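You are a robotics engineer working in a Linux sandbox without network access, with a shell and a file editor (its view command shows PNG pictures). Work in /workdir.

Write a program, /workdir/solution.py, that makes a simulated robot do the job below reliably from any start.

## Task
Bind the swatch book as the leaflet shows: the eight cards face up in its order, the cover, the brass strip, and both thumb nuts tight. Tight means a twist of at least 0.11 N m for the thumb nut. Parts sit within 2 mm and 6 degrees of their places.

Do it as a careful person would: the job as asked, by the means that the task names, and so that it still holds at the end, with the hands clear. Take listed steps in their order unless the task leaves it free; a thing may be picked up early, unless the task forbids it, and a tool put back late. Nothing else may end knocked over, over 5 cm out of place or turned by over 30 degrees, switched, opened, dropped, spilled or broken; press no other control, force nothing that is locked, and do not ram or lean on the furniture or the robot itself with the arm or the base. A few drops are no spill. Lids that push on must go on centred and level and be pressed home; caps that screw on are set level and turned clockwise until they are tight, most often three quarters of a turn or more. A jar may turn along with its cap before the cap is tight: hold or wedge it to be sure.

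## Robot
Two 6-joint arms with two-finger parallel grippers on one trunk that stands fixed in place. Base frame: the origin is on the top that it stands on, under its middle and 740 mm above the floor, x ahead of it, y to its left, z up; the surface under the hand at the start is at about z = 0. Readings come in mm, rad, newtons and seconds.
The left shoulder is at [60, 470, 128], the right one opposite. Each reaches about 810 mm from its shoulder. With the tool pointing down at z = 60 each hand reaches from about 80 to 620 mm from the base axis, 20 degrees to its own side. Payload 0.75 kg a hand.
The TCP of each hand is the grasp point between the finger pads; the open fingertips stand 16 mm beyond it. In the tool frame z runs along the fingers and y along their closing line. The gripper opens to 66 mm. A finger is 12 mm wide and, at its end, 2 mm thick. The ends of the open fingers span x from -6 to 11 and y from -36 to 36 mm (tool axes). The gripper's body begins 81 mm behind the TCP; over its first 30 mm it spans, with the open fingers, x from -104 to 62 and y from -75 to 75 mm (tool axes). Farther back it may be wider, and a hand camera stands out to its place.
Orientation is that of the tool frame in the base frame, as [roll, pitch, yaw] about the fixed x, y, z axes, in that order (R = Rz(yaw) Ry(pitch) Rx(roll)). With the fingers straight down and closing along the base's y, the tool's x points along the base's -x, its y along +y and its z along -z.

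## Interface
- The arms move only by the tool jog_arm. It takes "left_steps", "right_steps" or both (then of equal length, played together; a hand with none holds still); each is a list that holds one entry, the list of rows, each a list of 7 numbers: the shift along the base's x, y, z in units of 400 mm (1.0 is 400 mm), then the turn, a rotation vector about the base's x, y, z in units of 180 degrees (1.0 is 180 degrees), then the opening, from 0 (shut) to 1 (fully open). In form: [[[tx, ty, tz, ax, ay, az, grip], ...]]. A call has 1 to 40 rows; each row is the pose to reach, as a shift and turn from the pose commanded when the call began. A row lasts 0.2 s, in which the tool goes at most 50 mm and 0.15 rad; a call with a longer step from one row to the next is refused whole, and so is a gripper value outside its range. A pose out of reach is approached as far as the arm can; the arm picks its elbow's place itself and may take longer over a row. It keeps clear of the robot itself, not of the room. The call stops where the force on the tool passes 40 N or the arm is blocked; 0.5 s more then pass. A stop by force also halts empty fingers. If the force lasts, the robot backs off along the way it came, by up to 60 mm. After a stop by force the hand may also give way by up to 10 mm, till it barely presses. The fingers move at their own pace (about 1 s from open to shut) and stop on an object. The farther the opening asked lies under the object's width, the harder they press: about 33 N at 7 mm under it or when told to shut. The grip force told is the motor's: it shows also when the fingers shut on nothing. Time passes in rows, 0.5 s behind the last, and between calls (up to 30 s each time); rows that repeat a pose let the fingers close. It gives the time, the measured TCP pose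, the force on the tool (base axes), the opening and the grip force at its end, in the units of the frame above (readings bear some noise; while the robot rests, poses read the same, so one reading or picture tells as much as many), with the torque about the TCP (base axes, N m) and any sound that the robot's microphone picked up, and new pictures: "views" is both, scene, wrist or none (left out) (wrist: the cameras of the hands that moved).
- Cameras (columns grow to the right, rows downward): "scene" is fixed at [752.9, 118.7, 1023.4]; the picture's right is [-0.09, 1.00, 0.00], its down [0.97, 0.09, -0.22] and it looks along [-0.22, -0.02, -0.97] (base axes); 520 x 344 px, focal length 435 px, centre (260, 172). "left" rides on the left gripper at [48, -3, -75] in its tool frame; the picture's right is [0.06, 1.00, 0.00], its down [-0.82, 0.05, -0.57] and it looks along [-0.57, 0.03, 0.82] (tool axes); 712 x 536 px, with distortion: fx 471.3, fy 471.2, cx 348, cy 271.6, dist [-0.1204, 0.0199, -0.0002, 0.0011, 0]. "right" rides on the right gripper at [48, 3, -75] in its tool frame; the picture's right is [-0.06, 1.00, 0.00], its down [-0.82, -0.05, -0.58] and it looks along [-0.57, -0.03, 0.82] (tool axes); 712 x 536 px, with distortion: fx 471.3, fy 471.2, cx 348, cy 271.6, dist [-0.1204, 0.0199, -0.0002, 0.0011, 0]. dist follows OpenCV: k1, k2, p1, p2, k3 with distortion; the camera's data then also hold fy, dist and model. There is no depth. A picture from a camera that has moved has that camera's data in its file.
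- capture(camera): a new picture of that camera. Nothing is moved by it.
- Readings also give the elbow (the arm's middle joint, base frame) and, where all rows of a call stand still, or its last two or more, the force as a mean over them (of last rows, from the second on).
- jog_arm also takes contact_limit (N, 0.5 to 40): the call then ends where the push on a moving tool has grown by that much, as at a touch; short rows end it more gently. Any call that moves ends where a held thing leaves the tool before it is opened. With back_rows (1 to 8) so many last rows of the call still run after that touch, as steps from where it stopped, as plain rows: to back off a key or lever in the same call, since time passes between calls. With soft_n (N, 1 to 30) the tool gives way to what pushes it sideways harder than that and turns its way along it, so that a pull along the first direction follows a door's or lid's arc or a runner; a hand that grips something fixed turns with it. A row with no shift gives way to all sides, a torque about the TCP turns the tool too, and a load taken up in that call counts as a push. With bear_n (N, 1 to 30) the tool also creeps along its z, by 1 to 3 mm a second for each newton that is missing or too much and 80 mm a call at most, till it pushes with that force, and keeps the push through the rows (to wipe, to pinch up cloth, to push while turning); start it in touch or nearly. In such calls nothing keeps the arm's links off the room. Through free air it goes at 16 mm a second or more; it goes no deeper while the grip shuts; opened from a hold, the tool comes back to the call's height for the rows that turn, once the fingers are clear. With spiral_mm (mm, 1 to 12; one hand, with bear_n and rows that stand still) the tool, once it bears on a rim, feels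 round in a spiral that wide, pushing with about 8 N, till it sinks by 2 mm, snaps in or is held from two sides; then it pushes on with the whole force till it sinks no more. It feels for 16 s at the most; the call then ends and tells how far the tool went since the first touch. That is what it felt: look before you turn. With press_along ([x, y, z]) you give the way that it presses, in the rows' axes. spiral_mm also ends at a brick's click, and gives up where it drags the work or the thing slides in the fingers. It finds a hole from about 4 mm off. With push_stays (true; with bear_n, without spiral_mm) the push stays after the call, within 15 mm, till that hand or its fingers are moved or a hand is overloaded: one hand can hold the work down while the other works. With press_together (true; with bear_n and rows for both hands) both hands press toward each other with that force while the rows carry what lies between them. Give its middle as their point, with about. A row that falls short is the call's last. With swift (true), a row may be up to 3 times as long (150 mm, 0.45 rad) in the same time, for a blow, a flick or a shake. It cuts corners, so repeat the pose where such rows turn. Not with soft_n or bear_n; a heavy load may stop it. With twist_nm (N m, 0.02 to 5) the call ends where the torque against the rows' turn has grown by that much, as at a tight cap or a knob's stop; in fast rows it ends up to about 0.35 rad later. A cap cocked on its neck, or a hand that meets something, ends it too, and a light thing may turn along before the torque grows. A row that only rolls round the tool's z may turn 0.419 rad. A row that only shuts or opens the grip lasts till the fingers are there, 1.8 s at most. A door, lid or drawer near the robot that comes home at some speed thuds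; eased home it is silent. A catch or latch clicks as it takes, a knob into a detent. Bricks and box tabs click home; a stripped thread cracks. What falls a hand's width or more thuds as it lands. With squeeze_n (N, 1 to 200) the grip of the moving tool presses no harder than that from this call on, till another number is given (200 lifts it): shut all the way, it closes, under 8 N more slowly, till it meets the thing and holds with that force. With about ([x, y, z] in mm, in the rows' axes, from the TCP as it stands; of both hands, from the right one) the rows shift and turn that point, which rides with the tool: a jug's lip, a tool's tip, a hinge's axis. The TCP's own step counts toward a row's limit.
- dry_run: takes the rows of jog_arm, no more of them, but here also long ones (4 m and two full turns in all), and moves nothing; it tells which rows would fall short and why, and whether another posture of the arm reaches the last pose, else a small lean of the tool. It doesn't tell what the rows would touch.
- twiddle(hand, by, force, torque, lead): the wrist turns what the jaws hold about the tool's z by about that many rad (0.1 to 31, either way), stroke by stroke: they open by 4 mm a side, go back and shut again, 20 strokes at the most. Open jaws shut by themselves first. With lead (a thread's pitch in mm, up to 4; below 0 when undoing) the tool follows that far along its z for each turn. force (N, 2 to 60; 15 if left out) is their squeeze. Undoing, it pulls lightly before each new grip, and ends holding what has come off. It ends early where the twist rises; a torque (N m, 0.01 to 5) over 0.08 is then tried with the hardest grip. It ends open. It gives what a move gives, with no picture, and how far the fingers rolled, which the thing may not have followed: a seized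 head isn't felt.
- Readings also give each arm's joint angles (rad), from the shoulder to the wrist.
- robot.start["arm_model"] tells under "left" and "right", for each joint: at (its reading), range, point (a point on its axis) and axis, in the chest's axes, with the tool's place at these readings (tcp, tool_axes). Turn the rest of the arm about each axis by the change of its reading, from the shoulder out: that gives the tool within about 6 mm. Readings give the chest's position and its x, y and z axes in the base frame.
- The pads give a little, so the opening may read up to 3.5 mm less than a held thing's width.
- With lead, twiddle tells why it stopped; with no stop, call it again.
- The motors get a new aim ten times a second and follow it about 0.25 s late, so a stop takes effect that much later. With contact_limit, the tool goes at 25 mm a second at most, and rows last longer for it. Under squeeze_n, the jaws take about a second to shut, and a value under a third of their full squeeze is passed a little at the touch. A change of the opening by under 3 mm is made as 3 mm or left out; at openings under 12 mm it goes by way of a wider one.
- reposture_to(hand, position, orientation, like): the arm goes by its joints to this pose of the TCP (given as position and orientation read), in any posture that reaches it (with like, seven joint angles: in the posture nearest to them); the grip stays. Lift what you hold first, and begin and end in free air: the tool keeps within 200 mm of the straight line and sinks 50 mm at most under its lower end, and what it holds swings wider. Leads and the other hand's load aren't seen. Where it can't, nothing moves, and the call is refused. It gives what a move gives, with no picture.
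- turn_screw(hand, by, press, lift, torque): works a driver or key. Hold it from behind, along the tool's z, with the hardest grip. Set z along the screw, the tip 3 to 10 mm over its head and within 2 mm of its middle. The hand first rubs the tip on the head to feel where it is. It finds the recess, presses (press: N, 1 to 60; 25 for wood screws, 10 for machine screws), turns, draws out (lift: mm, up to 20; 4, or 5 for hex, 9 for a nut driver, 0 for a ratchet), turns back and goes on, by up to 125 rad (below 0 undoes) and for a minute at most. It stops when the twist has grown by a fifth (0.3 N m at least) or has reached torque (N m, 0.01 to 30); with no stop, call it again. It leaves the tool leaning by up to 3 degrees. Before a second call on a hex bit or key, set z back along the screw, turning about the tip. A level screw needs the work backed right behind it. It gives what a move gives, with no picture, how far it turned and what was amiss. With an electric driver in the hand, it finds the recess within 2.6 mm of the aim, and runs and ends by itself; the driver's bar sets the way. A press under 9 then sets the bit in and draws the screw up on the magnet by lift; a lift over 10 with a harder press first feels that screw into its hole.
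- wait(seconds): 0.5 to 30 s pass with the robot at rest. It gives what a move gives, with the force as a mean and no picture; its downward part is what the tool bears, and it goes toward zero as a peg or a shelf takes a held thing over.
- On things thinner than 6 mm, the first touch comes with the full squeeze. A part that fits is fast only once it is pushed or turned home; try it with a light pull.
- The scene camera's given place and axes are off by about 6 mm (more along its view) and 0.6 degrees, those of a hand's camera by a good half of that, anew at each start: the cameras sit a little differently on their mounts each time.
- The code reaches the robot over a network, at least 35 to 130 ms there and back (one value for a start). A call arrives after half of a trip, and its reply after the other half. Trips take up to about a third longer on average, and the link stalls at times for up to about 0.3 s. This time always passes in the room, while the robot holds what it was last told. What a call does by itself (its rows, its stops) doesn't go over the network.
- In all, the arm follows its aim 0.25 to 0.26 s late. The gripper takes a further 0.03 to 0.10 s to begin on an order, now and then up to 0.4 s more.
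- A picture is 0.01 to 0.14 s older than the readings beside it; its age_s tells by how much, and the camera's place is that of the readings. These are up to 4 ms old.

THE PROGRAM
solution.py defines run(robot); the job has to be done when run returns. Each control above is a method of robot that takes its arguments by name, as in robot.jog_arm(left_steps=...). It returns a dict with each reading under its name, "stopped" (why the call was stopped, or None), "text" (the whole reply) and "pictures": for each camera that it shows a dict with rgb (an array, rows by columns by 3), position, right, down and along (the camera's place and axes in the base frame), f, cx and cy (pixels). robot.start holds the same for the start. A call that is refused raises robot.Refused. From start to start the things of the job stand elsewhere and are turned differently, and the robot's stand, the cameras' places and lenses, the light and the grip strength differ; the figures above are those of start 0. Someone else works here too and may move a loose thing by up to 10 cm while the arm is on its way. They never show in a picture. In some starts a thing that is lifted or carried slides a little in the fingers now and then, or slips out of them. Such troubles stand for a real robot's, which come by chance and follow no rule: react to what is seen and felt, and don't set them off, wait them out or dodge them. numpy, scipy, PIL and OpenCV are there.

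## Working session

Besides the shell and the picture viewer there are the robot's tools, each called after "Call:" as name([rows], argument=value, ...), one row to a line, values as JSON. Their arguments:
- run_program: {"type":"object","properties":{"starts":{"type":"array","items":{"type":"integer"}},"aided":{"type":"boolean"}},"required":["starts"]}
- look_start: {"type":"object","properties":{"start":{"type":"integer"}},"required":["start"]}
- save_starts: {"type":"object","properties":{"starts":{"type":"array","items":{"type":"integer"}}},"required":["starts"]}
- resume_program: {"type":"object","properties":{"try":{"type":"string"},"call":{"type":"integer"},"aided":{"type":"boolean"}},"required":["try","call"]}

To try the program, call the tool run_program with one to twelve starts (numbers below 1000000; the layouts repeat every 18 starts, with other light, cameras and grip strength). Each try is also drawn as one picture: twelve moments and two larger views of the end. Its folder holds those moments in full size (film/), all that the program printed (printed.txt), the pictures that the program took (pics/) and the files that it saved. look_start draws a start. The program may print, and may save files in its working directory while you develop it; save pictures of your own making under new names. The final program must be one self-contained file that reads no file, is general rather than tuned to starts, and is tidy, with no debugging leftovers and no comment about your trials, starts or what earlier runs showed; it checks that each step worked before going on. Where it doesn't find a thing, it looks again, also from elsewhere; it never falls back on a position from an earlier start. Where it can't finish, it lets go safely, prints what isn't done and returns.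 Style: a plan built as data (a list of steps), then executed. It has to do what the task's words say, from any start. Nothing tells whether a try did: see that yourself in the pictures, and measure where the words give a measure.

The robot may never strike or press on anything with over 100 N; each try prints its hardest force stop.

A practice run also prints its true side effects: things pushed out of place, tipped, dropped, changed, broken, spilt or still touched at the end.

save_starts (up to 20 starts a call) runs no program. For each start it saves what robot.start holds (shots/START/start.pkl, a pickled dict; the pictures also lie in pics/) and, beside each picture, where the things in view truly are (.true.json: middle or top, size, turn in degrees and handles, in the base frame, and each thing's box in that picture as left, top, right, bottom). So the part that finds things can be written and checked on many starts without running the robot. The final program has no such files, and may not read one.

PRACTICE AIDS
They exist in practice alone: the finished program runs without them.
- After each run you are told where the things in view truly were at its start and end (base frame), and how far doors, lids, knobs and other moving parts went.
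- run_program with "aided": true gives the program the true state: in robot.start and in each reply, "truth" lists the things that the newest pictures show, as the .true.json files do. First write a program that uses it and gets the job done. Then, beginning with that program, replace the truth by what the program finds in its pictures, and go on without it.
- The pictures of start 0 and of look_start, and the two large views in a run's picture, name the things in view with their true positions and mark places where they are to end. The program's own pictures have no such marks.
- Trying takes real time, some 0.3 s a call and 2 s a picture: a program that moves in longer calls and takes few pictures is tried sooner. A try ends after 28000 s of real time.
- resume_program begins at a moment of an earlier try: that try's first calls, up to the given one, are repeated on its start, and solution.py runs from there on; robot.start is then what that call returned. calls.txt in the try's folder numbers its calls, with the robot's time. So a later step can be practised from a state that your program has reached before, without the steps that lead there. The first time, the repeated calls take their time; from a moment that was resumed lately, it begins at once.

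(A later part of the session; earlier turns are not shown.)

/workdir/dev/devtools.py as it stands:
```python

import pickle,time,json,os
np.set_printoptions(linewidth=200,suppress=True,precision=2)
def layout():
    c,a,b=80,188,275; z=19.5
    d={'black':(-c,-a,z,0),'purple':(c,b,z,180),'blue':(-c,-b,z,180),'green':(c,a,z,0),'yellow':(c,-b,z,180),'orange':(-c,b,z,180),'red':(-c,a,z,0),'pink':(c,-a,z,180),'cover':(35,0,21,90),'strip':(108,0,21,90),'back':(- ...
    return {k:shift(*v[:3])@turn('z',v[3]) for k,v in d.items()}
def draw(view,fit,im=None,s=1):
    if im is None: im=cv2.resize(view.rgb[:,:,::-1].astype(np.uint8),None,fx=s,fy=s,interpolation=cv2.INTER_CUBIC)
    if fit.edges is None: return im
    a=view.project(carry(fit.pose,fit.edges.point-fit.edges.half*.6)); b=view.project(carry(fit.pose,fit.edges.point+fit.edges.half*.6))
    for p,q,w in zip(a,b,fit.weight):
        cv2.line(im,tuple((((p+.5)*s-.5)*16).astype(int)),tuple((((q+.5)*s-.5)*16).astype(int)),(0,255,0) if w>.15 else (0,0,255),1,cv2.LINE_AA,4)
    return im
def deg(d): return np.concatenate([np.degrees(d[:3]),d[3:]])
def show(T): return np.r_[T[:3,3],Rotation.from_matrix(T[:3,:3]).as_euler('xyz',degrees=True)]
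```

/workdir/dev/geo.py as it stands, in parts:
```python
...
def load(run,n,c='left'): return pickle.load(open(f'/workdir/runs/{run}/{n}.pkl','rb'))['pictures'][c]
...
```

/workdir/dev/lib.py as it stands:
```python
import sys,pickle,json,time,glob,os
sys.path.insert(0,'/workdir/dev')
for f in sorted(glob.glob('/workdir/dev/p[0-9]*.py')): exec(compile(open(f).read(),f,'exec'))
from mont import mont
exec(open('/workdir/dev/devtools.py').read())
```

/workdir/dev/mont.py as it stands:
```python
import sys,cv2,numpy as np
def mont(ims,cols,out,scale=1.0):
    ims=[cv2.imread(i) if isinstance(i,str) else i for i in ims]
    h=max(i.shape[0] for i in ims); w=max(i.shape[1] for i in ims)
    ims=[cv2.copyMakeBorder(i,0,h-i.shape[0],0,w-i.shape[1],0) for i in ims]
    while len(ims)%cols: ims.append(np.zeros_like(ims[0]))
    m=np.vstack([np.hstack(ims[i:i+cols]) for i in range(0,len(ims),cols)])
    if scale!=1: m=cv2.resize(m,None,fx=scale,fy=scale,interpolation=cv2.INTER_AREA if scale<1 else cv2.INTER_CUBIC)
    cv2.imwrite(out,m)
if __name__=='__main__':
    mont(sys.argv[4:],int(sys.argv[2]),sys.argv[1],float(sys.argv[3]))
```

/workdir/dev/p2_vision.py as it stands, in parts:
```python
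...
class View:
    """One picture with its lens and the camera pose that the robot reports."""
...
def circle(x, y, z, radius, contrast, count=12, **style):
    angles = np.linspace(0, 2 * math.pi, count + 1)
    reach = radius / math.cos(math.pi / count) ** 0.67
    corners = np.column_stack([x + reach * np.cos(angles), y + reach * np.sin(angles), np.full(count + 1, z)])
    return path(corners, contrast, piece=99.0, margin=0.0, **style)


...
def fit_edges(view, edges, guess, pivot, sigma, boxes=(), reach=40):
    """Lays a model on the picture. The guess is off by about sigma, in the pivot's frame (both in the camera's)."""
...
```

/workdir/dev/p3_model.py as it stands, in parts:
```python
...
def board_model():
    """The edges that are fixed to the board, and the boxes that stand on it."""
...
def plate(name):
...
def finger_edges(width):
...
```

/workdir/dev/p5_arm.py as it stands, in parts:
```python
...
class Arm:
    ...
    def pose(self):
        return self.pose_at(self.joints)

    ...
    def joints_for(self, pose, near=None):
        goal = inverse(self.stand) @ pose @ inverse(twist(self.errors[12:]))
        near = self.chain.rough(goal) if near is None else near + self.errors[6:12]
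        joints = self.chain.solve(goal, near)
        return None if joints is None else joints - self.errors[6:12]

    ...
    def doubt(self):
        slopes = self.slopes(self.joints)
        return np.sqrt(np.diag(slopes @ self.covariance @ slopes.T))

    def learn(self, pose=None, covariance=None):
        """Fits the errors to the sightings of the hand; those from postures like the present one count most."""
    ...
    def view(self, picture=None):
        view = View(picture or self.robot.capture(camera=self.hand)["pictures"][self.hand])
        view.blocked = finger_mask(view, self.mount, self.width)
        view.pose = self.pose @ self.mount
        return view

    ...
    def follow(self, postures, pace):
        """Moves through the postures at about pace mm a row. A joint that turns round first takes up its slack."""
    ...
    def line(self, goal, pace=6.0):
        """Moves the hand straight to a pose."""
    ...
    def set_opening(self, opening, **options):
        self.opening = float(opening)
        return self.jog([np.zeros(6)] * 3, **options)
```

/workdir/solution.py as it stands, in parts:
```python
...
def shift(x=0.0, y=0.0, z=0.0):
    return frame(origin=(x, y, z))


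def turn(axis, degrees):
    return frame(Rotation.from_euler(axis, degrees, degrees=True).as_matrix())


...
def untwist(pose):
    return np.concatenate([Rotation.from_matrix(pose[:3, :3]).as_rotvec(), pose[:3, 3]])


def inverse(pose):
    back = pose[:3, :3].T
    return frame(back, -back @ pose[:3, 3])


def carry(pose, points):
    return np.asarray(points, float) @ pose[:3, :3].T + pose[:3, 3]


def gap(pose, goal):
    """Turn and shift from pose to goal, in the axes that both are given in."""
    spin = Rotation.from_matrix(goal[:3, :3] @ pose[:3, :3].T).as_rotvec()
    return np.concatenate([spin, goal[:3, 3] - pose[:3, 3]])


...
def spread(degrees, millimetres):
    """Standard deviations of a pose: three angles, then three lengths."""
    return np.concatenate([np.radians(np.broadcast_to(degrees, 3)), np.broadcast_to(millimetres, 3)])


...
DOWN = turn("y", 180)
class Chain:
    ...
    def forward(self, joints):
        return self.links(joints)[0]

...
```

```bash
cd /workdir/dev && cat > x1.py <<'EOF'

BOARD_EDGES, BOARD_BOXES = board_model()
def run(robot):
    st=robot.start
    bt=[t for t in st['truth'] if 'board' in t['name']][0]
    board=shift(*bt['centre'][:2],0)
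    arms={h:Arm(robot,h,board) for h in ('left','right')}
    parts={k:plate(k) for k in LEAFLET_ORDER+['back']}
    for k,T in layout().items(): parts[k].pose=T
    n=[0]
    def boxes(arm,skip=None): return BOARD_BOXES+[p.box(arm.pose@arm.grip if p is arm.held else None) for p in parts.values() if p is not skip]
    def look(arm,tag,which=(),picture=None):
        arm.learn(); v=arm.view(picture); d=arm.doubt(); sg=np.hypot(1.3*d,spread(.4,1.2)); piv=inverse(arm.mount)
        wide=max(d[:3])>.015; E=BOARD_EDGES
        if wide:
            for p in parts.values(): E=E+p.edges.at(p.pose)
        ft=fit_edges(v,E,inverse(v.pose),piv,sg,boxes(arm),80 if wide else 24); before=arm.pose
        seen=inverse(ft.pose)@piv
        if ft.share>.4: arm.learn(seen,ft.covariance)
        v.pose=arm.pose@arm.mount; im=draw(v,ft)
        print(f'{n[0]} {tag} {arm.hand} board {ft.found:.0f} {ft.share:.2f} miss',deg(gap(before,seen)),'sd',deg(np.sqrt(np.diag(ft.covariance))),'at',show(arm.pose),'w',arm.width)
        for p in which:
            g=arm.pose@arm.grip if p is arm.held else p.pose; gc=inverse(v.pose)@g
            f=fit_edges(v,p.edges,gc,gc,spread((3,5,2),2) if p is arm.held else spread((1,1,1),(2,2,1)),boxes(arm,p),40); T=v.pose@f.pose; draw(v,f,im)
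            print(f'      {p.name} {f.found:.0f} {f.share:.2f} change',deg(untwist(inverse(g)@T)),'sd',deg(np.sqrt(np.diag(f.covariance))),'at',show(T))
            if p is arm.held: arm.grip=arm.mount@f.pose
            else: p.pose=T
        cv2.imwrite(f'o{n[0]:02d}.jpg',im); n[0]+=1
    def P(x,y,z,yaw,lean): return shift(x,y,z)@turn('z',yaw)@DOWN@turn('y',lean)
    def go(arm,T): arm.follow([arm.joints_for(T)],45)
    def settle(arm,T,**k):
        c=robot.calls; arm.settle(T,**k); print('        settle',robot.calls-c,deg(gap(arm.pose,T)))
    class Rec:
        def __init__(s,r): s.r=r; s.calls=0; s.start=r.start
        def __getattr__(s,k):
            def f(**kw):
                s.calls+=1; return getattr(s.r,k)(**kw)
            return f
    robot=Rec(robot)
    for h,a in arms.items():
        a.robot=robot
        v=View(st['pictures'][h]); a.mount=inverse(fit_edges(v,finger_edges(a.width),inverse(MOUNTS[h]),np.eye(4),spread(.35,4),(),60).pose)
        look(a,'start',picture=st['pictures'][h])
    L,R=arms['left'],arms['right']
    go(R,inverse(board)@P(280,-440,200,0,0)); go(L,inverse(board)@P(280,440,200,0,0)); robot.capture(camera='scene')
    go(L,P(0,150,170,0,10)); look(L,'cal'); go(L,P(-40,60,140,90,20)); look(L,'cal')
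    height=0
    for name,flip,lean,sq in (('red',180,-0,10),('green',0,25,10),('purple',0,-20,20),('orange',0,20,33)):
        p=parts[name]; a=L
        g=turn('z',flip)@DOWN@turn('y',lean); tips=carry(g,TIP_CORNERS); dip=3+.04*abs(lean)
        g=shift(-tips[:,0].mean()*1.0,0,-p.size[2]-dip-tips[:,2].min())@g
        if name=='red': g=turn('z',180)@g
        up=lambda T,z: shift(z=z)@T
        go(a,up(p.pose@g,100)); a.line(up(p.pose@g,50),20); look(a,'over',[p])
        settle(a,up(p.pose@g,16),within=1); look(a,'near',[p])
        settle(a,p.pose@g); look(a,'at',[p])
        r=a.set_opening(0,squeeze_n=sq); print('   grip',a.width,r['left_grip_force'],r['stopped'])
        a.held,a.grip=p,inverse(a.pose)@p.pose; look(a,'shut',[p])
        a.line(up(a.pose,20),6); look(a,'lift',[p]); a.line(up(a.pose,70),20)
        height+=p.size[2]; seat=lambda z: parts['back'].pose@shift(z=z)@inverse(a.grip)
        go(a,seat(85)); a.line(seat(65),10); look(a,'above',[p])
        settle(a,seat(46)); look(a,'hover',[p]); settle(a,seat(43),within=.3); look(a,'hover',[p])
        z=43; end=height+dip+1
        while z>end:
            z=max(end,z-(3 if z>34 else 6)); a.line(seat(z),2); print('     down',z,deg(gap(a.pose,seat(z))))
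            if z==34 or z==end: look(a,'down',[p])
        a.set_opening(66); a.held=None; p.pose=parts['back'].pose@shift(z=height)
        a.line(up(a.pose,60),10); look(a,'placed',[p]); a.line(up(a.pose,40),20)
    go(L,inverse(board)@P(280,440,200,0,0)); robot.capture(camera='scene')
EOF
cat p[1-5]*.py devtools.py x1.py > ../solution.py
python3 - <<'EOF'
exec(open('/workdir/dev/lib.py').read())
st=pickle.load(open('/workdir/shots/0/start.pkl','rb'))
class R: start=st
def P(x,y,z,yaw,lean): return shift(x,y,z)@turn('z',yaw)@DOWN@turn('y',lean)
for h,ps in (('left',[P(0,150,170,0,10),P(-40,60,140,90,20),P(-80,188,30,0,0),P(-75,0,30,90,0),P(80,188,30,0,25),P(80,275,30,180,-20),P(-75,0,30,90,-20),P(-80,275,30,180,20),P(-180,340,200,0,0)]),('right',[P(-180,-540,200,0,0),P(-75,0,40,-90,33),P(-75,0,40,90,-33)])):
    a=Arm(R,h,shift(460,100,0))
    for T in ps: t=time.time(); print(h,a.joints_for(T),round(time.time()-t,3))
EOF
```

```text
left [0.47 0.46 1.12 0.08 1.72 0.47] 0.001
left [0.59 0.29 1.52 0.32 1.15 2.06] 0.001
left [0.52 0.23 1.97 0.   0.94 0.52] 0.001
left [0.85 0.58 1.38 0.   1.18 2.42] 0.001
left [0.31 1.08 0.5  0.14 1.97 0.34] 0.001
left [ 0.17  0.84  0.95  0.06  1.69 -2.97] 0.001
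left [ 0.93  0.79  1.04 -0.2   1.59  2.53] 0.001
left [ 0.36 -0.01  2.36 -0.27  0.48 -2.56] 0.002
left [ 0.14 -0.45  2.1   0.    1.49  0.13] 0.001
right [ 0.14 -0.45  2.1   0.    1.49  0.13] 0.001
right [0.96 0.89 0.89 0.41 0.91 2.35] 0.001
right [ 0.96  0.89  0.89  0.41  0.92 -0.79] 0.001
```

```bash
cd /workdir/dev && sed -i "s/('green',0,25,10)/('green',0,18,10)/" x1.py && cat p[1-5]*.py devtools.py x1.py > ../solution.py
```

```text
(no output)
```

Call:
run_program(starts=[0], aided=true)

```text
start 0: the program crashed; ended at 110 s after 57 calls; force stops 0; side effects: swatch red is still touched; picture: runs/007_start0/film.png
truly, at the start (base frame, mm): black swatch card middle [380.0, -88.0, 18.0], turned 0.0 degrees; purple swatch card middle [540.0, 375.0, 18.0], turned 180.0 degrees; blue swatch card middle [380.0, -175.0, 18.0], turned 180.0 degrees; green swatch card middle [540.0, 288.0, 18.0], turned 0.0 degrees; yellow swatch card middle [540.0, -175.0, 18.0], turned 180.0 degrees; orange swatch card middle [380.0, 375.0, 18.0], turned 180.0 degrees; red swatch card middle [380.0, 288.0, 18.0], turned 0.0 degrees; pink swatch card middle [540.0, -88.0, 18.0], turned 180.0 degrees; swatch book cover middle [495.0, 100.0, 19.0], turned 90.0 degrees; brass strip middle [568.0, 100.0, 19.0], turned 90.0 degrees; thumb nut middle [315.0, -23.0, 16.0], turned -88.0 degrees; thumb nut middle [356.0, 217.0, 16.0], turned 23.0 degrees; swatch book leaflet middle [178.0, 74.0, 133.0], turned 93.0 degrees; swatch book back middle [385.0, 100.0, 32.0], turned 90.0 degrees; swatch work board middle [460.0, 100.0, 9.0], turned 90.0 degrees
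truly, at the end (base frame, mm): black swatch card middle [380.0, -88.0, 18.0], turned 0.0 degrees; purple swatch card middle [540.0, 375.0, 18.0], turned 180.0 degrees; blue swatch card middle [380.0, -175.0, 18.0], turned 180.0 degrees; green swatch card middle [540.0, 288.0, 18.0], turned 0.0 degrees; yellow swatch card middle [540.0, -175.0, 18.0], turned 180.0 degrees; orange swatch card middle [380.0, 375.0, 18.0], turned 180.0 degrees; red swatch card middle [387.0, 110.0, 38.0], turned 91.0 degrees; pink swatch card middle [540.0, -88.0, 18.0], turned 180.0 degrees; swatch book cover middle [495.0, 100.0, 19.0], turned 90.0 degrees; brass strip middle [568.0, 100.0, 19.0], turned 90.0 degrees; thumb nut middle [315.0, -23.0, 16.0], turned -88.0 degrees; thumb nut middle [356.0, 217.0, 16.0], turned 23.0 degrees; swatch book back middle [385.0, 100.0, 32.0], turned 90.0 degrees; swatch work board middle [460.0, 100.0, 9.0], turned 90.0 degrees; swatch book leaflet middle [178.0, 74.0, 133.0], turned 93.0 degrees
 2.   0.06 0.28] at [-81.26 187.08  39.14   0.73   0.18  -0.19]
9 above left board 113 0.47 miss [-0.09 -0.07 -0.02 -0.23  0.01 -0.01] sd [0.21 0.09 0.04 0.19 0.43 0.24] at [ -75.15    1.63   90.7  -179.84    0.49  -89.63] w 53.5
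      red 34 1.00 change [ 0.87 -0.46  0.03  0.13  0.17 -7.85] sd [0.59 0.75 0.15 2.   0.11 0.31] at [-75.19  -1.1   73.36   0.7   -0.76  90.22]
        settle 6 [-0.02 -0.12 -0.04  0.53  0.79  0.61]
10 hover left board 125 0.42 miss [ 0.02 -0.07  0.07 -0.08 -0.08  0.29] sd [0.17 0.08 0.04 0.17 0.34 0.21] at [ -75.68    2.47   79.89 -179.23   -0.23  -89.78] w 53.5
      red 4 0.13 change [ 0.    0.45 -0.34  0.01 -0.07 -0.04] sd [2.79 1.41 0.82 2.   1.68 1.95] at [-75.48  -0.47  62.54   0.1    0.38  89.74]
        settle 6 [-0.15 -0.17  0.07  0.46 -0.61  0.4 ]
11 hover left board 121 0.37 miss [ 0.06 -0.02  0.04 -0.03  0.14 -0.42] sd [0.17 0.08 0.04 0.15 0.31 0.2 ] at [ -74.92   13.94   77.18 -179.29    0.3   -89.58] w 53.5
      red 0 0.00 change [-0. -0. -0.  0.  0.  0.] sd [3. 5. 2. 2. 2. 2.] at [-74.73  11.17  59.81   0.17  -0.15  89.93]
     down 40 [ 0.14  0.21 -0.1  -0.46 -0.32  0.63]
     down 37 [ 0.65  0.22 -0.   -0.29  1.68 -2.18]
     down 34 [-0.49  0.12  0.11 -0.11 -1.89  0.17]
12 down left board 122 0.38 miss [-0.01 -0.01  0.02 -0.12 -0.29 -0.22] sd [0.15 0.07 0.04 0.14 0.27 0.18] at [ -74.36   15.22   68.43 -179.      0.64  -89.63] w 53.5
      red 0 0.00 change [ 0.  0. -0.  0.  0.  0.] sd [3. 5. 2. 2. 2. 2.] at [-74.09  12.54  51.05  -0.12  -0.49  89.88]
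     down 28 [-0.1  -0.05  0.09  0.25 -0.69 -2.41]
     down 22 [ 0.25  0.04 -0.4  -0.08  0.62  0.49]
     down 16 [-0.05  0.08  0.26  1.07 -0.34  3.14]
Traceback (most recent call last):
  File "solution.py", line 716, in run
    z=max(end,z-(3 if z>34 else 6)); a.line(seat(z),2); print('     down',z,deg(gap(a.pose,seat(z))))
                                     ~~~~~~^^^^^^^^^^^
  File "solution.py", line 622, in line
    self.follow(postures[1:], pace)
    ~~~~~~~~~~~^^^^^^^^^^^^^^^^^^^^
  File "solution.py", line 609, in follow
    raise Setback(f"the {self.hand} arm was stopped: {reply['stopped']}")
<run_path>.Setback: the left arm was stopped: stopped in row 6 (left hand): the held thing left the tool; the commanded pose is now the measured one
```

```bash
cd /workdir/runs/007_start0 && head -32 printed.txt; python3 ../../dev/mont.py /tmp/m.png 3 0.62 o0[4-9].jpg o1[0-2].jpg
```

```text
0 start left board 1060 0.74 miss [-3.82 -1.    1.36 -4.32 -7.29  0.72] sd [0.04 0.05 0.02 0.27 0.33 0.22] at [-186.21  113.    323.03 -177.06    0.27 -178.75] w 66.1
1 start right board 867 0.74 miss [ 1.05  0.81  0.19  0.43 -0.58  0.63] sd [0.04 0.04 0.02 0.13 0.22 0.17] at [-172.87 -102.27  215.33 -179.77   -1.48 -179.18] w 66.1
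2 cal left board 205 0.82 miss [-0.06  0.08  0.07 -2.33  4.12 -3.25] sd [0.11 0.11 0.07 0.3  0.39 0.22] at [  -1.78  155.94  157.18  179.72  -11.23 -179.93] w 66.1
3 cal left board 215 0.76 miss [ 0.25 -0.15 -0.02  0.11 -0.47 -0.2 ] sd [0.12 0.1  0.06 0.21 0.34 0.25] at [-39.94  58.88 140.66 179.65 -17.62 -90.17] w 66.1
4 over left board 143 0.64 miss [-0.06 -0.01 -0.16 -1.11  0.25 -0.1 ] sd [0.09 0.07 0.05 0.12 0.2  0.21] at [-79.1  189.78  79.66 179.89  -0.42 179.61] w 66.1
      red 40 1.00 change [ 0.35 -0.05 -0.03 -0.    0.06 -0.53] sd [0.79 0.82 0.21 2.   0.08 0.36] at [-80.   188.06  18.97   0.35  -0.05  -0.03]
        settle 3 [-0.01 -0.3   0.13  0.48  0.62 -0.26]
5 near left board 99 0.59 miss [0.02 0.01 0.05 0.03 0.26 0.18] sd [0.11 0.1  0.05 0.1  0.17 0.23] at [-77.79 187.61  46.13 179.62  -0.25 179.89] w 66.1
      red 42 1.00 change [ 0.4   0.13  0.01 -0.01 -0.08 -0.04] sd [0.61 0.64 0.15 2.   0.06 0.24] at [-80.01 187.98  18.93   0.75   0.08  -0.03]
        settle 6 [-0.2   0.06 -0.19 -0.61 -0.79  2.  ]
6 at left board 69 0.58 miss [-0.05  0.06 -0.02 -0.11 -0.42  0.15] sd [0.15 0.12 0.06 0.1  0.17 0.2 ] at [ -76.83  188.28   27.74  179.07   -0.04 -179.86] w 66.1
      red 43 1.00 change [ 0.17  0.    0.02 -0.    0.12 -0.12] sd [0.47 0.48 0.12 2.   0.05 0.18] at [-80.02 188.11  18.8    0.92   0.08  -0.01]
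   grip 53.5 8.5 None
7 shut left board 48 0.49 miss [-0.   -0.03  0.03 -0.02 -0.19  0.11] sd [0.2  0.12 0.07 0.1  0.2  0.21] at [ -77.02  188.01   27.59  179.13   -0.14 -179.91] w 53.5
      red 38 1.00 change [ 0.07  0.27 -0.08  0.    0.03 -0.17] sd [0.59 0.68 0.13 2.   0.06 0.28] at [-80.02 188.06  18.68   0.98   0.34  -0.07]
8 lift left board 66 0.56 miss [ 0.07 -0.03  0.02  0.09  0.15  0.17] sd [0.18 0.12 0.06 0.11 0.26 0.26] at [-78.29 187.01  48.61 179.26   0.01 179.98] w 53.5
      red 37 1.00 change [-0.12 -0.   -0.01  0.    0.02 -0.55] sd [0.63 0.69 0.15 2.   0.06 0.28] at [-81.26 187.08  39.14   0.73   0.18  -0.19]
9 above left board 113 0.47 miss [-0.09 -0.07 -0.02 -0.23  0.01 -0.01] sd [0.21 0.09 0.04 0.19 0.43 0.24] at [ -75.15    1.63   90.7  -179.84    0.49  -89.63] w 53.5
      red 34 1.00 change [ 0.87 -0.46  0.03  0.13  0.17 -7.85] sd [0.59 0.75 0.15 2.   0.11 0.31] at [-75.19  -1.1   73.36   0.7   -0.76  90.22]
        settle 6 [-0.02 -0.12 -0.04  0.53  0.79  0.61]
10 hover left board 125 0.42 miss [ 0.02 -0.07  0.07 -0.08 -0.08  0.29] sd [0.17 0.08 0.04 0.17 0.34 0.21] at [ -75.68    2.47   79.89 -179.23   -0.23  -89.78] w 53.5
      red 4 0.13 change [ 0.    0.45 -0.34  0.01 -0.07 -0.04] sd [2.79 1.41 0.82 2.   1.68 1.95] at [-75.48  -0.47  62.54   0.1    0.38  89.74]
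        settle 6 [-0.15 -0.17  0.07  0.46 -0.61  0.4 ]
11 hover left board 121 0.37 miss [ 0.06 -0.02  0.04 -0.03  0.14 -0.42] sd [0.17 0.08 0.04 0.15 0.31 0.2 ] at [ -74.92   13.94   77.18 -179.29    0.3   -89.58] w 53.5
      red 0 0.00 change [-0. -0. -0.  0.  0.  0.] sd [3. 5. 2. 2. 2. 2.] at [-74.73  11.17  59.81   0.17  -0.15  89.93]
     down 40 [ 0.14  0.21 -0.1  -0.46 -0.32  0.63]
     down 37 [ 0.65  0.22 -0.   -0.29  1.68 -2.18]
     down 34 [-0.49  0.12  0.11 -0.11 -1.89  0.17]
12 down left board 122 0.38 miss [-0.01 -0.01  0.02 -0.12 -0.29 -0.22] sd [0.15 0.07 0.04 0.14 0.27 0.18] at [ -74.36   15.22   68.43 -179.      0.64  -89.63] w 53.5
      red 0 0.00 change [ 0.  0. -0.  0.  0.  0.] sd [3. 5. 2. 2. 2. 2.] at [-74.09  12.54  51.05  -0.12  -0.49  89.88]
     down 28 [-0.1  -0.05  0.09  0.25 -0.69 -2.41]
     down 22 [ 0.25  0.04 -0.4  -0.08  0.62  0.49]
```

View /tmp/m.png

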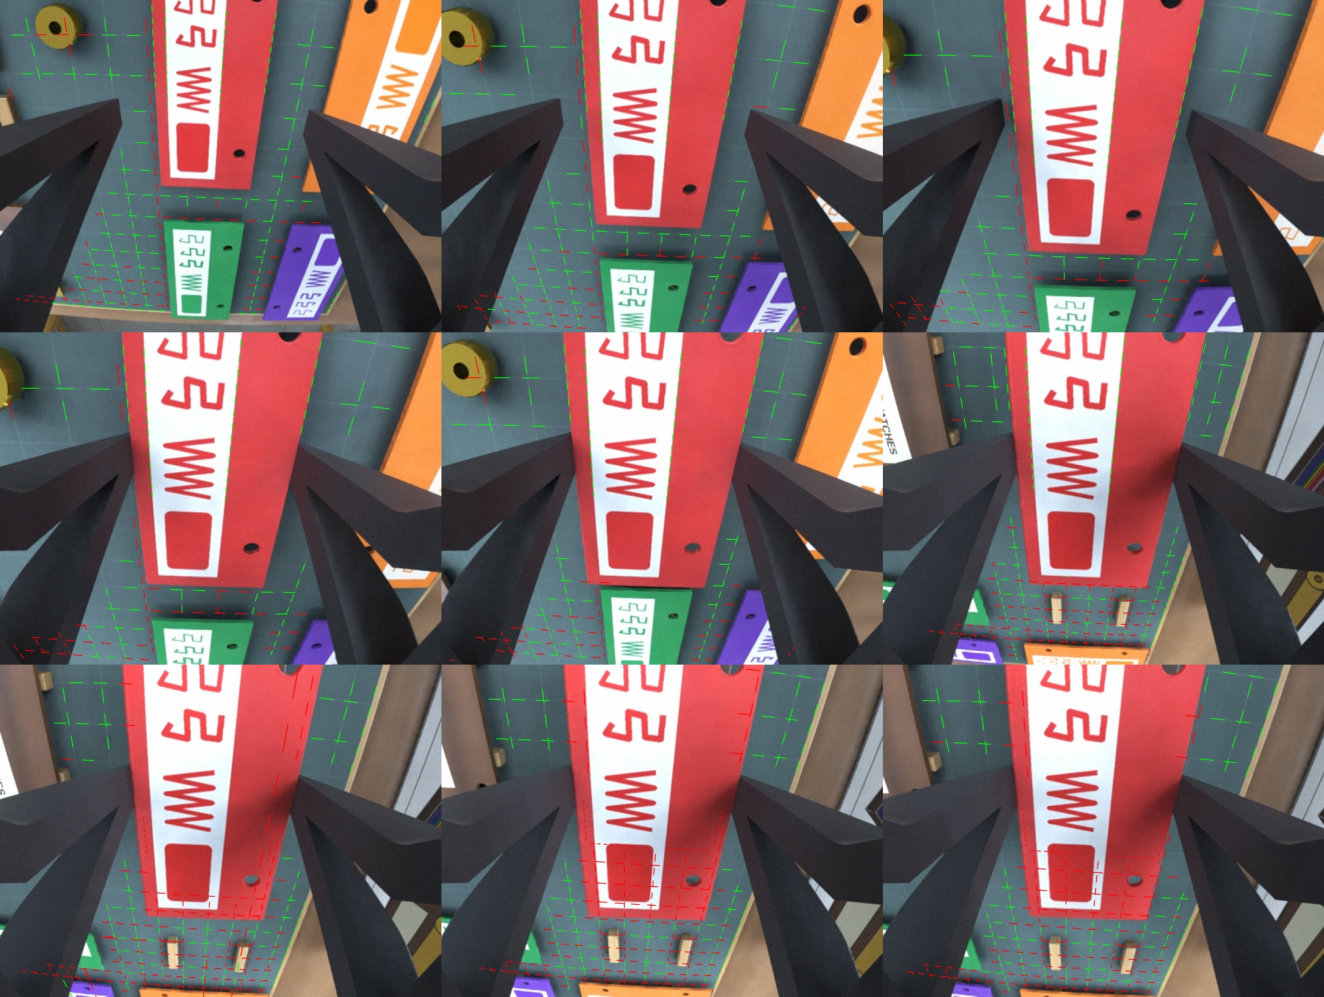

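```bash
cd /workdir/dev && cat > x2.py <<'EOF'

def run(robot):
    st=robot.start
    board=shift(460,100,0)
    arms={h:Arm(robot,h,board) for h in ('left','right')}
    def P(x,y,z,yaw,lean): return shift(x,y,z)@turn('z',yaw)@DOWN@turn('y',lean)
    def go(arm,T): arm.follow([arm.joints_for(T)],45)
    L,R=arms['left'],arms['right']
    go(R,inverse(board)@P(280,-440,200,0,0)); go(L,P(-60,0,140,90,20))
    log=[]
    a=L; q0=a.joints.copy(); c=np.zeros(6); sc=np.array([1,2,1.2,.8,.6,.8])*1e-3
    def step(d,tag,n=1):
        nonlocal c
        a.jog([gap(a.chain.forward(q0+c),a.chain.forward(q0+c+d*(i+1)/n)) for i in range(n)]); c=c+d; log.append((tag,c.copy(),a.joints-q0))
    for k in (18,-36,36,-18):
        for i in range(abs(k)): step(np.sign(k)*sc,'small')
    for k in (5,-10,10,-10,5):
        for i in range(abs(k)): step(np.sign(k)*sc*4,'big')
    rng=np.random.default_rng(0)
    for i in range(60):
        d=rng.normal(size=6)*sc*8-.3*c; step(d,'rand',1 if i<30 else 6)
    pickle.dump(log,open('log.pkl','wb'))
EOF
cat p[1-5]*.py devtools.py x2.py > ../solution.py
```

```text
(no output)
```

Call:
run_program(starts=[0,8], aided=true)

```text
start 0: the program ran to its end; ended at 211 s after 213 calls; force stops 0; side effects: none; picture: runs/008_start0/film.png
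truly, at the start (base frame, mm): black swatch card middle [380.0, -88.0, 18.0], turned 0.0 degrees; purple swatch card middle [540.0, 375.0, 18.0], turned 180.0 degrees; blue swatch card middle [380.0, -175.0, 18.0], turned 180.0 degrees; green swatch card middle [540.0, 288.0, 18.0], turned 0.0 degrees; yellow swatch card middle [540.0, -175.0, 18.0], turned 180.0 degrees; orange swatch card middle [380.0, 375.0, 18.0], turned 180.0 degrees; red swatch card middle [380.0, 288.0, 18.0], turned 0.0 degrees; pink swatch card middle [540.0, -88.0, 18.0], turned 180.0 degrees; swatch book cover middle [495.0, 100.0, 19.0], turned 90.0 degrees; brass strip middle [568.0, 100.0, 19.0], turned 90.0 degrees; thumb nut middle [315.0, -23.0, 16.0], turned -88.0 degrees; thumb nut middle [356.0, 217.0, 16.0], turned 23.0 degrees; swatch book leaflet middle [178.0, 74.0, 133.0], turned 93.0 degrees; swatch book back middle [385.0, 100.0, 32.0], turned 90.0 degrees; swatch work board middle [460.0, 100.0, 9.0], turned 90.0 degrees
truly, at the end (base frame, mm): black swatch card middle [380.0, -88.0, 18.0], turned 0.0 degrees; purple swatch card middle [540.0, 375.0, 18.0], turned 180.0 degrees; blue swatch card middle [380.0, -175.0, 18.0], turned 180.0 degrees; green swatch card middle [540.0, 288.0, 18.0], turned 0.0 degrees; yellow swatch card middle [540.0, -175.0, 18.0], turned 180.0 degrees; orange swatch card middle [380.0, 375.0, 18.0], turned 180.0 degrees; red swatch card middle [380.0, 288.0, 18.0], turned 0.0 degrees; pink swatch card middle [540.0, -88.0, 18.0], turned 180.0 degrees; swatch book cover middle [495.0, 100.0, 19.0], turned 90.0 degrees; brass strip middle [568.0, 100.0, 19.0], turned 90.0 degrees; thumb nut middle [315.0, -23.0, 16.0], turned -88.0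 degrees; thumb nut middle [356.0, 217.0, 16.0], turned 23.0 degrees; swatch book back middle [385.0, 100.0, 32.0], turned 90.0 degrees; swatch work board middle [460.0, 100.0, 9.0], turned 90.0 degrees; swatch book leaflet middle [178.0, 74.0, 133.0], turned 93.0 degrees

start 8: the program ran to its end; ended at 224 s after 213 calls; force stops 0; side effects: none; picture: runs/008_start8/film.png
truly, at the start (base frame, mm): black swatch card middle [380.0, -88.0, 18.0], turned 0.0 degrees; purple swatch card middle [540.0, 375.0, 18.0], turned 180.0 degrees; blue swatch card middle [380.0, -175.0, 18.0], turned 180.0 degrees; green swatch card middle [540.0, 288.0, 18.0], turned 0.0 degrees; yellow swatch card middle [540.0, -175.0, 18.0], turned 180.0 degrees; orange swatch card middle [380.0, 375.0, 18.0], turned 180.0 degrees; red swatch card middle [380.0, 288.0, 18.0], turned 0.0 degrees; pink swatch card middle [540.0, -88.0, 18.0], turned 180.0 degrees; swatch book cover middle [495.0, 100.0, 19.0], turned 90.0 degrees; brass strip middle [568.0, 100.0, 19.0], turned 90.0 degrees; thumb nut middle [500.0, -11.0, 16.0], turned -122.0 degrees; thumb nut middle [382.0, -4.0, 16.0], turned 41.0 degrees; swatch book leaflet middle [179.0, -1.0, 133.0], turned 94.0 degrees; swatch book back middle [385.0, 100.0, 32.0], turned 90.0 degrees; swatch work board middle [460.0, 100.0, 9.0], turned 90.0 degrees
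truly, at the end (base frame, mm): black swatch card middle [380.0, -88.0, 18.0], turned 0.0 degrees; purple swatch card middle [540.0, 375.0, 18.0], turned 180.0 degrees; blue swatch card middle [380.0, -175.0, 18.0], turned 180.0 degrees; green swatch card middle [540.0, 288.0, 18.0], turned 0.0 degrees; yellow swatch card middle [540.0, -175.0, 18.0], turned 180.0 degrees; orange swatch card middle [380.0, 375.0, 18.0], turned 180.0 degrees; red swatch card middle [380.0, 288.0, 18.0], turned 0.0 degrees; pink swatch card middle [540.0, -88.0, 18.0], turned 180.0 degrees; swatch book cover middle [495.0, 100.0, 19.0], turned 90.0 degrees; brass strip middle [568.0, 100.0, 19.0], turned 90.0 degrees; thumb nut middle [500.0, -11.0, 16.0], turned -122.0 degrees; thumb nut middle [382.0, -4.0, 16.0], turned 41.0 degrees; swatch book back middle [385.0, 100.0, 32.0], turned 90.0 degrees; swatch work board middle [460.0, 100.0, 9.0], turned 90.0 degrees; swatch book leaflet middle [179.0, -1.0, 133.0], turned 94.0 degrees
```

```bash
cd /workdir/dev && python3 -c "import matplotlib; print(matplotlib.__version__)"; cat > /tmp/a.py <<'EOF'
import pickle,numpy as np,cv2
np.set_printoptions(linewidth=200,suppress=True,precision=1)
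im=np.full((6*170,1500,3),255,np.uint8)
for r,col in (('008_start0',(200,0,0)),('008_start8',(0,0,220))):
    log=pickle.load(open(f'../runs/{r}/log.pkl','rb'))
    C=np.array([l[1] for l in log])*1e3; Q=np.array([l[2] for l in log])*1e3
    for j in range(6):
        s=[6,2.5,5,7,9,7][j]; e=C[:,j]-Q[:,j]; e-=(e.max()+e.min())/2
        for k in range(-30,31,5):
            y=int(j*170+85-k*s)
            if abs(k*s)<80: cv2.line(im,(0,y),(1500,y),(220,220,220),1); cv2.putText(im,str(k),(0,y),0,.35,(0,0,0))
        P=np.c_[25+np.arange(len(e))*7,j*170+85-e*s].astype(np.int32); cv2.polylines(im,[P],False,col,1,cv2.LINE_AA)
        for p in P: cv2.circle(im,tuple(map(int,p)),2,col,-1)
cv2.imwrite('/tmp/m.png',im)
EOF
python3 /tmp/a.py
```

```text
Traceback (most recent call last):
  File "<string>", line 1, in <module>
    import matplotlib; print(matplotlib.__version__)
    ^^^^^^^^^^^^^^^^^
ModuleNotFoundError: No module named 'matplotlib'
```

View /tmp/m.png

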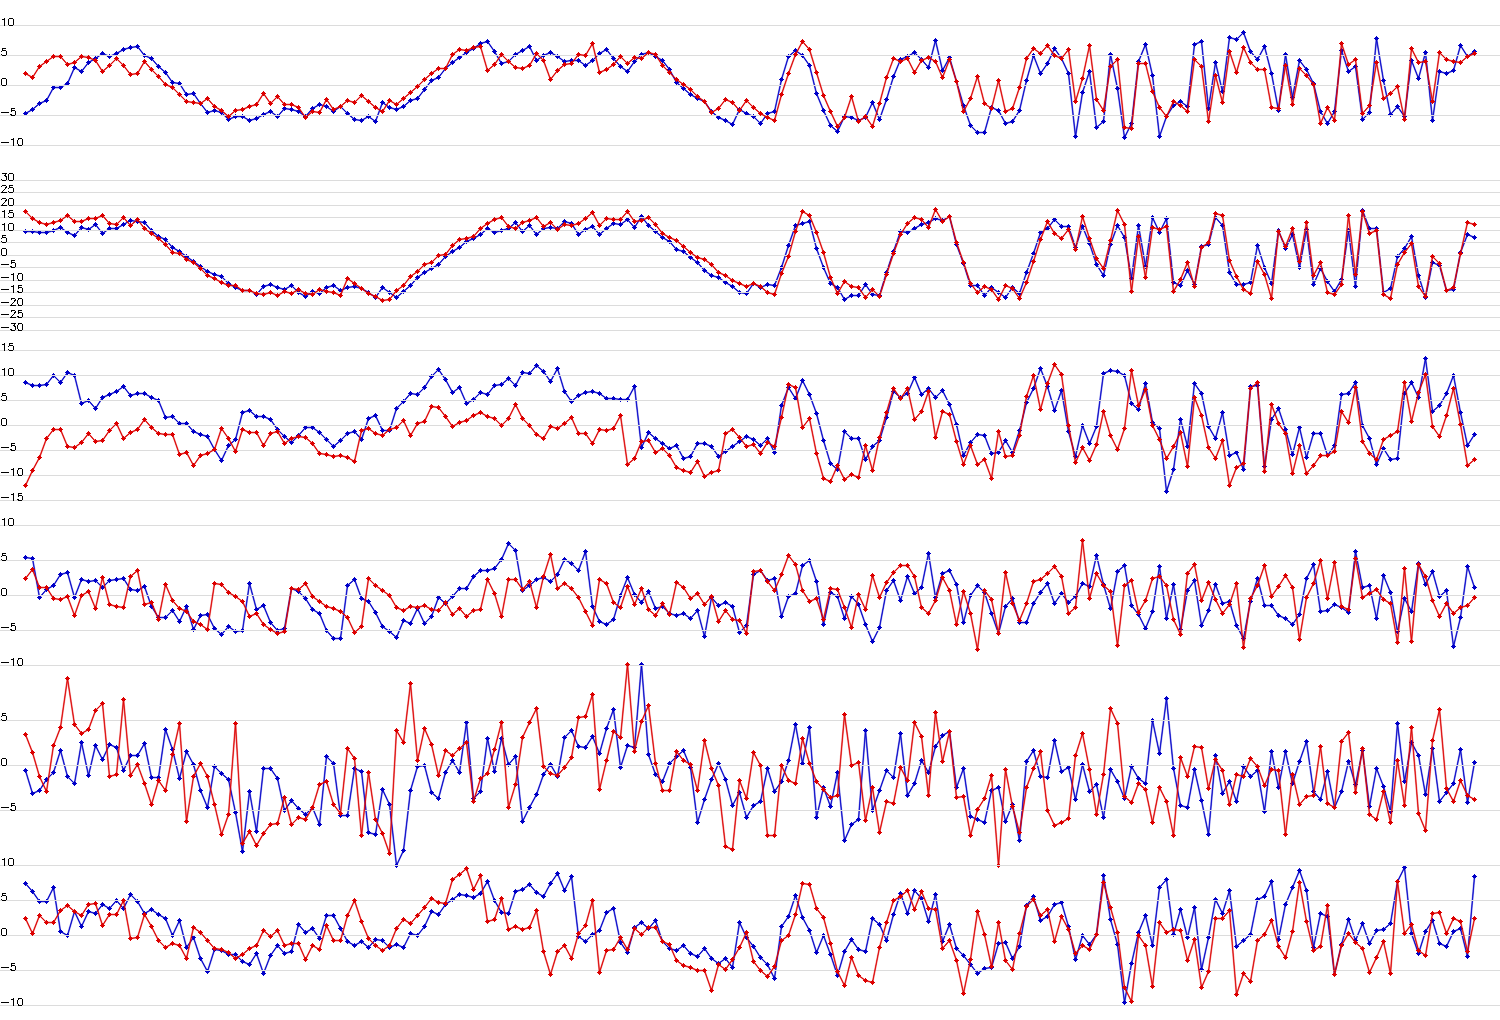

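```bash
cd /workdir/dev && cat > /tmp/a.py <<'EOF'
import pickle,numpy as np,cv2
np.set_printoptions(linewidth=220,suppress=True,precision=1,formatter={'float':lambda x:f'{x:6.1f}'})
A=pickle.load(open(f'../runs/008_start0/log.pkl','rb'));B=pickle.load(open(f'../runs/008_start8/log.pkl','rb'))
for i in range(60,95): print(i,(A[i][1]-A[i-1][1])[0]*1e3>0,(A[i][2]-A[i-1][2])*1e3,(B[i][2]-B[i-1][2])*1e3)
EOF
python3 /tmp/a.py; cat ../runs/006_start0/printed.txt | head -60
```

```text
60 True [  -0.4   -0.9    3.3    1.7   -2.3   -0.6] [   1.0    1.7    3.0   -0.4   -2.2    0.9]
61 True [  -0.1   -0.3    3.7   -0.2   -0.7    0.1] [  -1.3   -1.7    3.3    2.5    1.2   -2.6]
62 True [   0.3    0.6    0.2   -0.4    1.9    0.2] [   0.1   -0.3    0.4   -0.0   -0.2    0.1]
63 True [   0.2   -0.5    4.4    0.8   -4.9    0.9] [   1.3    1.4    0.8    1.9   -0.1   -0.1]
64 True [   0.3    0.9    0.3   -0.9    9.1    1.2] [   0.4    1.0    0.3    0.0    7.1    3.7]
65 True [   0.2    0.3   -0.1   -0.0   -0.2    0.1] [   0.9   -1.2    0.6    0.6   -1.9   -1.1]
66 True [   0.7   -0.4    1.6    0.8   -5.3   -0.8] [   5.0    0.3    2.0   -3.5    0.0    7.4]
67 True [   2.5    3.4   -0.7    0.4    4.3    3.5] [   0.1    0.4    1.5    2.8   -2.0    0.4]
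68 True [   3.1    1.3    1.1   -0.4   -3.1    2.6] [  -0.6    1.0    2.6    4.1   -2.4   -2.1]
69 True [   0.6    1.2   -0.0   -1.5    3.5    0.8] [   2.1    5.6   -0.0   -4.4   10.0    5.2]
70 True [  -0.1   -0.4    2.6    1.8   -0.3   -2.3] [   2.0    2.7   -1.6    0.8   -1.9    0.4]
71 True [   0.4    5.7   -1.4    6.4    7.7    0.6] [   1.2   -0.3    3.9    2.2   -4.6    1.3]
72 True [   0.3   -0.4    1.2    0.0   -0.9    0.1] [   0.4    1.2    2.5   -0.3   -1.1    0.5]
73 True [   3.3    5.5   -0.3   -0.0   -0.9    2.0] [  -0.9    1.0    3.1    4.5   -0.9   -1.7]
74 True [   0.2   -0.4    2.4    0.5   -1.6    1.4] [   2.2    5.4    2.1   -3.6    7.0    6.6]
75 True [   0.6    1.7    3.2    1.4   -0.4   -1.1] [   4.1    0.4   -1.4   -2.4    1.4    4.1]
76 True [   1.5    2.3   -1.3   -0.2    1.9   -0.6] [  -0.5    4.9    1.8    5.7    0.9   -2.5]
77 True [   1.9   -0.9    5.8   -1.2   -3.7    3.1] [   0.0    0.1    0.2    0.0   -0.3   -0.1]
78 True [   0.7    2.9    3.2    1.3   -0.2   -1.2] [   0.9    2.1   -0.1    1.5   -0.5    2.6]
79 True [   1.1    6.5   -0.0    1.7    2.4    9.5] [  -0.5    1.3    4.5    2.1   -3.9   -2.7]
80 True [   1.9   -0.2    0.6   -1.8    0.6    1.5] [   1.1   -0.1    1.1    2.8    0.5   -0.4]
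81 True [   0.1    0.9    1.1    8.6   -0.6   -0.2] [  -0.9   -0.2    3.3    2.7   -1.8   -2.8]
82 True [  -0.1    5.1    1.4    3.0    2.5    0.1] [   5.8    6.9   -1.6   -5.8   11.1   11.0]
83 True [   0.2   -0.4    2.2    1.2   -2.2   -1.7] [   0.5   -0.5    1.4    1.4   -2.6   -2.3]
84 True [   2.6    0.0    1.4    0.1   -1.5    0.2] [   0.1    2.2    0.7    3.6   -2.6    0.7]
85 True [   2.2    2.4    1.2   -2.6    7.0    5.6] [  -0.3    1.8   -1.4    1.4    1.3   -0.9]
86 True [   2.0   -0.1    1.3   -1.7   -1.8    2.3] [   2.1   -0.9   11.0   -2.2   -7.5    2.5]
87 True [  -0.7    5.4   -1.4    3.1    0.8   -2.9] [   0.1    5.8    0.1    3.4   10.2   -2.3]
88 True [  -0.2   -2.3   13.3    2.0   -8.6    0.2] [   1.1    1.7   -2.3   -1.4   -2.7    1.7]
89 True [   0.7    5.6   -1.7   -0.8   10.6    1.6] [  -0.1    0.8    1.1    3.7   -1.1   -0.3]
90 False [  -0.4    0.3   -0.0    1.6    1.7   -2.0] [  -0.6    0.9    1.3    0.2    5.8   -0.8]
91 False [  -0.2    0.2   -0.2   -1.1    0.1    2.2] [   0.8    1.6   -2.1   -2.6    2.4    1.2]
92 False [   0.4   -0.1   -0.2    0.2   -2.6    0.2] [   0.2   -0.3    0.3    0.8   -0.7   -0.2]
93 False [   1.2    1.2   -1.9   -0.5   -1.3   -0.5] [   0.2   -0.8    1.1   -5.5   -4.9    1.4]
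94 False [   0.2   -1.2    1.5   -1.1   -1.3   -1.4] [  -0.1    0.2   -0.6   -0.0    0.5   -0.0]
zero [ 1.28 -0.18  0.59 -0.2   4.5  -0.9 ] [ 723.  326. 1623.  377.  937. 2117.]
zero [ 1.39 -0.18  0.59 -0.4   4.6  -1.1 ] [ 723.  326. 1625.  377.  937. 2117.]
zero [ 1.4  -0.18  0.7  -0.5   4.6  -1.3 ] [ 723.  326. 1625.  377.  937. 2117.]
zero [ 1.39 -0.08  0.66 -0.6   4.6  -1.4 ] [ 723.  326. 1625.  377.  937. 2117.]
zero [ 1.39 -0.08  0.66 -0.5   4.5  -1.7 ] [ 723.  326. 1625.  377.  937. 2117.]
wait [ 1.39 -0.08  0.66 -0.7   4.5  -1.9 ] [ 723.  328. 1625.  377.  937. 2117.]
wait [ 1.39 -0.08  0.66 -0.8   4.5  -2.1 ] [ 723.  328. 1627.  377.  937. 2117.]
wait [ 1.39 -0.08  0.66 -0.9   4.7  -2.2 ] [ 724.  328. 1627.  377.  937. 2117.]
half [ 1.28 -0.24  0.38 -1.2   2.3   0.8 ] [ 728.  326. 1620.  375.  939. 2121.]
half [ 1.28 -0.29  0.52 -1.2   2.3   0.9 ] [ 728.  326. 1620.  375.  939. 2121.]
half [ 1.28 -0.18  0.47 -1.2   2.5   1.4 ] [ 728.  326. 1621.  375.  939. 2121.]
half [ 1.28 -0.18  0.47 -1.3   2.5   1.7 ] [ 728.  326. 1621.  375.  939. 2121.]
half [ 1.28 -0.29  0.52 -1.3   2.2   1.6 ] [ 728.  328. 1621.  377.  937. 2119.]
half [ 1.28 -0.18  0.47 -1.3   2.2   1.5 ] [ 728.  330. 1621.  377.  935. 2119.]
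half [ 1.28 -0.29  0.41 -1.1   2.    1.6 ] [ 728.  330. 1621.  377.  934. 2119.]
half [ 1.28 -0.18  0.47 -1.1   2.2   1.6 ] [ 728.  330. 1623.  377.  934. 2117.]
half [ 1.28 -0.29  0.52 -1.2   2.4   1.5 ] [ 728.  330. 1625.  377.  930. 2117.]
half [ 1.28 -0.29  0.52 -1.3   2.5   1.6 ] [ 728.  332. 1627.  379.  929. 2117.]
half [ 1.28 -0.29  0.41 -1.2   2.6   0.8 ] [ 728.  332. 1630.  379.  925. 2114.]
half [ 1.28 -0.24  0.5  -1.3   2.6   1.1 ] [ 728.  332. 1630.  379.  925. 2114.]
half [ 1.28 -0.18  0.47 -1.4   2.6   0.7 ] [ 728.  333. 1630.  380.  925. 2114.]
half [ 1.28 -0.29  0.41 -1.2   2.4   0.7 ] [ 728.  335. 1630.  380.  922. 2112.]
half [ 1.34 -0.29  0.52 -1.2   2.2   1.2 ] [ 728.  335. 1630.  380.  922. 2112.]
half [ 1.34 -0.29  0.52 -1.2   2.1   0.9 ] [ 728.  337. 1632.  380.  920. 2112.]
tiny [ 1.34 -0.29  0.52 -1.3   2.2   0.85] [ 728.  337. 1632.  380.  920. 2112.]
tiny [ 1.34 -0.18  0.47 -1.4   2.2   0.7 ] [ 728.  337. 1632.  380.  920. 2112.]
tiny [ 1.34 -0.18  0.47 -1.4   2.3   0.55] [ 728.  337. 1632.  380.  920. 2112.]
tiny [ 1.34 -0.18  0.47 -1.4   2.5   0.2 ] [ 728.  337. 1632.  380.  920. 2112.]
tiny [ 1.39 -0.18  0.47 -1.4   2.5   0.05] [ 728.  337. 1632.  380.  920. 2112.]
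tiny [ 1.39 -0.18  0.47 -1.5   2.6   0.  ] [ 728.  337. 1632.  380.  920. 2112.]
tiny [ 1.39 -0.18  0.47 -1.5   2.6  -0.05] [ 728.  337. 1634.  380.  920. 2112.]
tiny [ 1.39 -0.08  0.43 -1.6   2.5   0.1 ] [ 728.  337. 1634.  380.  920. 2110.]
tiny [ 1.39 -0.08  0.43 -1.6   2.6   0.05] [ 728.  337. 1634.  380.  920. 2110.]
tiny [ 1.39 -0.08  0.43 -1.7   2.6   0.  ] [ 728.  339. 1634.  382.  920. 2110.]
tiny [ 1.39 -0.08  0.43 -1.7   2.6  -0.05] [ 728.  339. 1634.  382.  920. 2110.]
tiny [ 1.39 -0.08  0.43 -1.8   2.7  -0.1 ] [ 728.  339. 1634.  382.  920. 2110.]
fast [ 1.29 -0.29  0.61 -0.2   3.53  1.66] [0.02 0.   0.1  0.72 0.39 0.69] [0.87 2.29 2.77 0.48 1.94 0.97]
slow [ 1.24 -0.28  0.53 -0.81  2.42  1.5 ] [0.05 0.02 0.05 0.42 0.32 0.35] [0.87 0.93 2.12 0.48 0.87 0.99]
hold [ 1.32 -0.26  0.46 -1.53  2.58  1.14] [0.04 0.05 0.05 0.24 0.27 0.68] [0.   1.09 2.34 0.43 2.   1.22]
```

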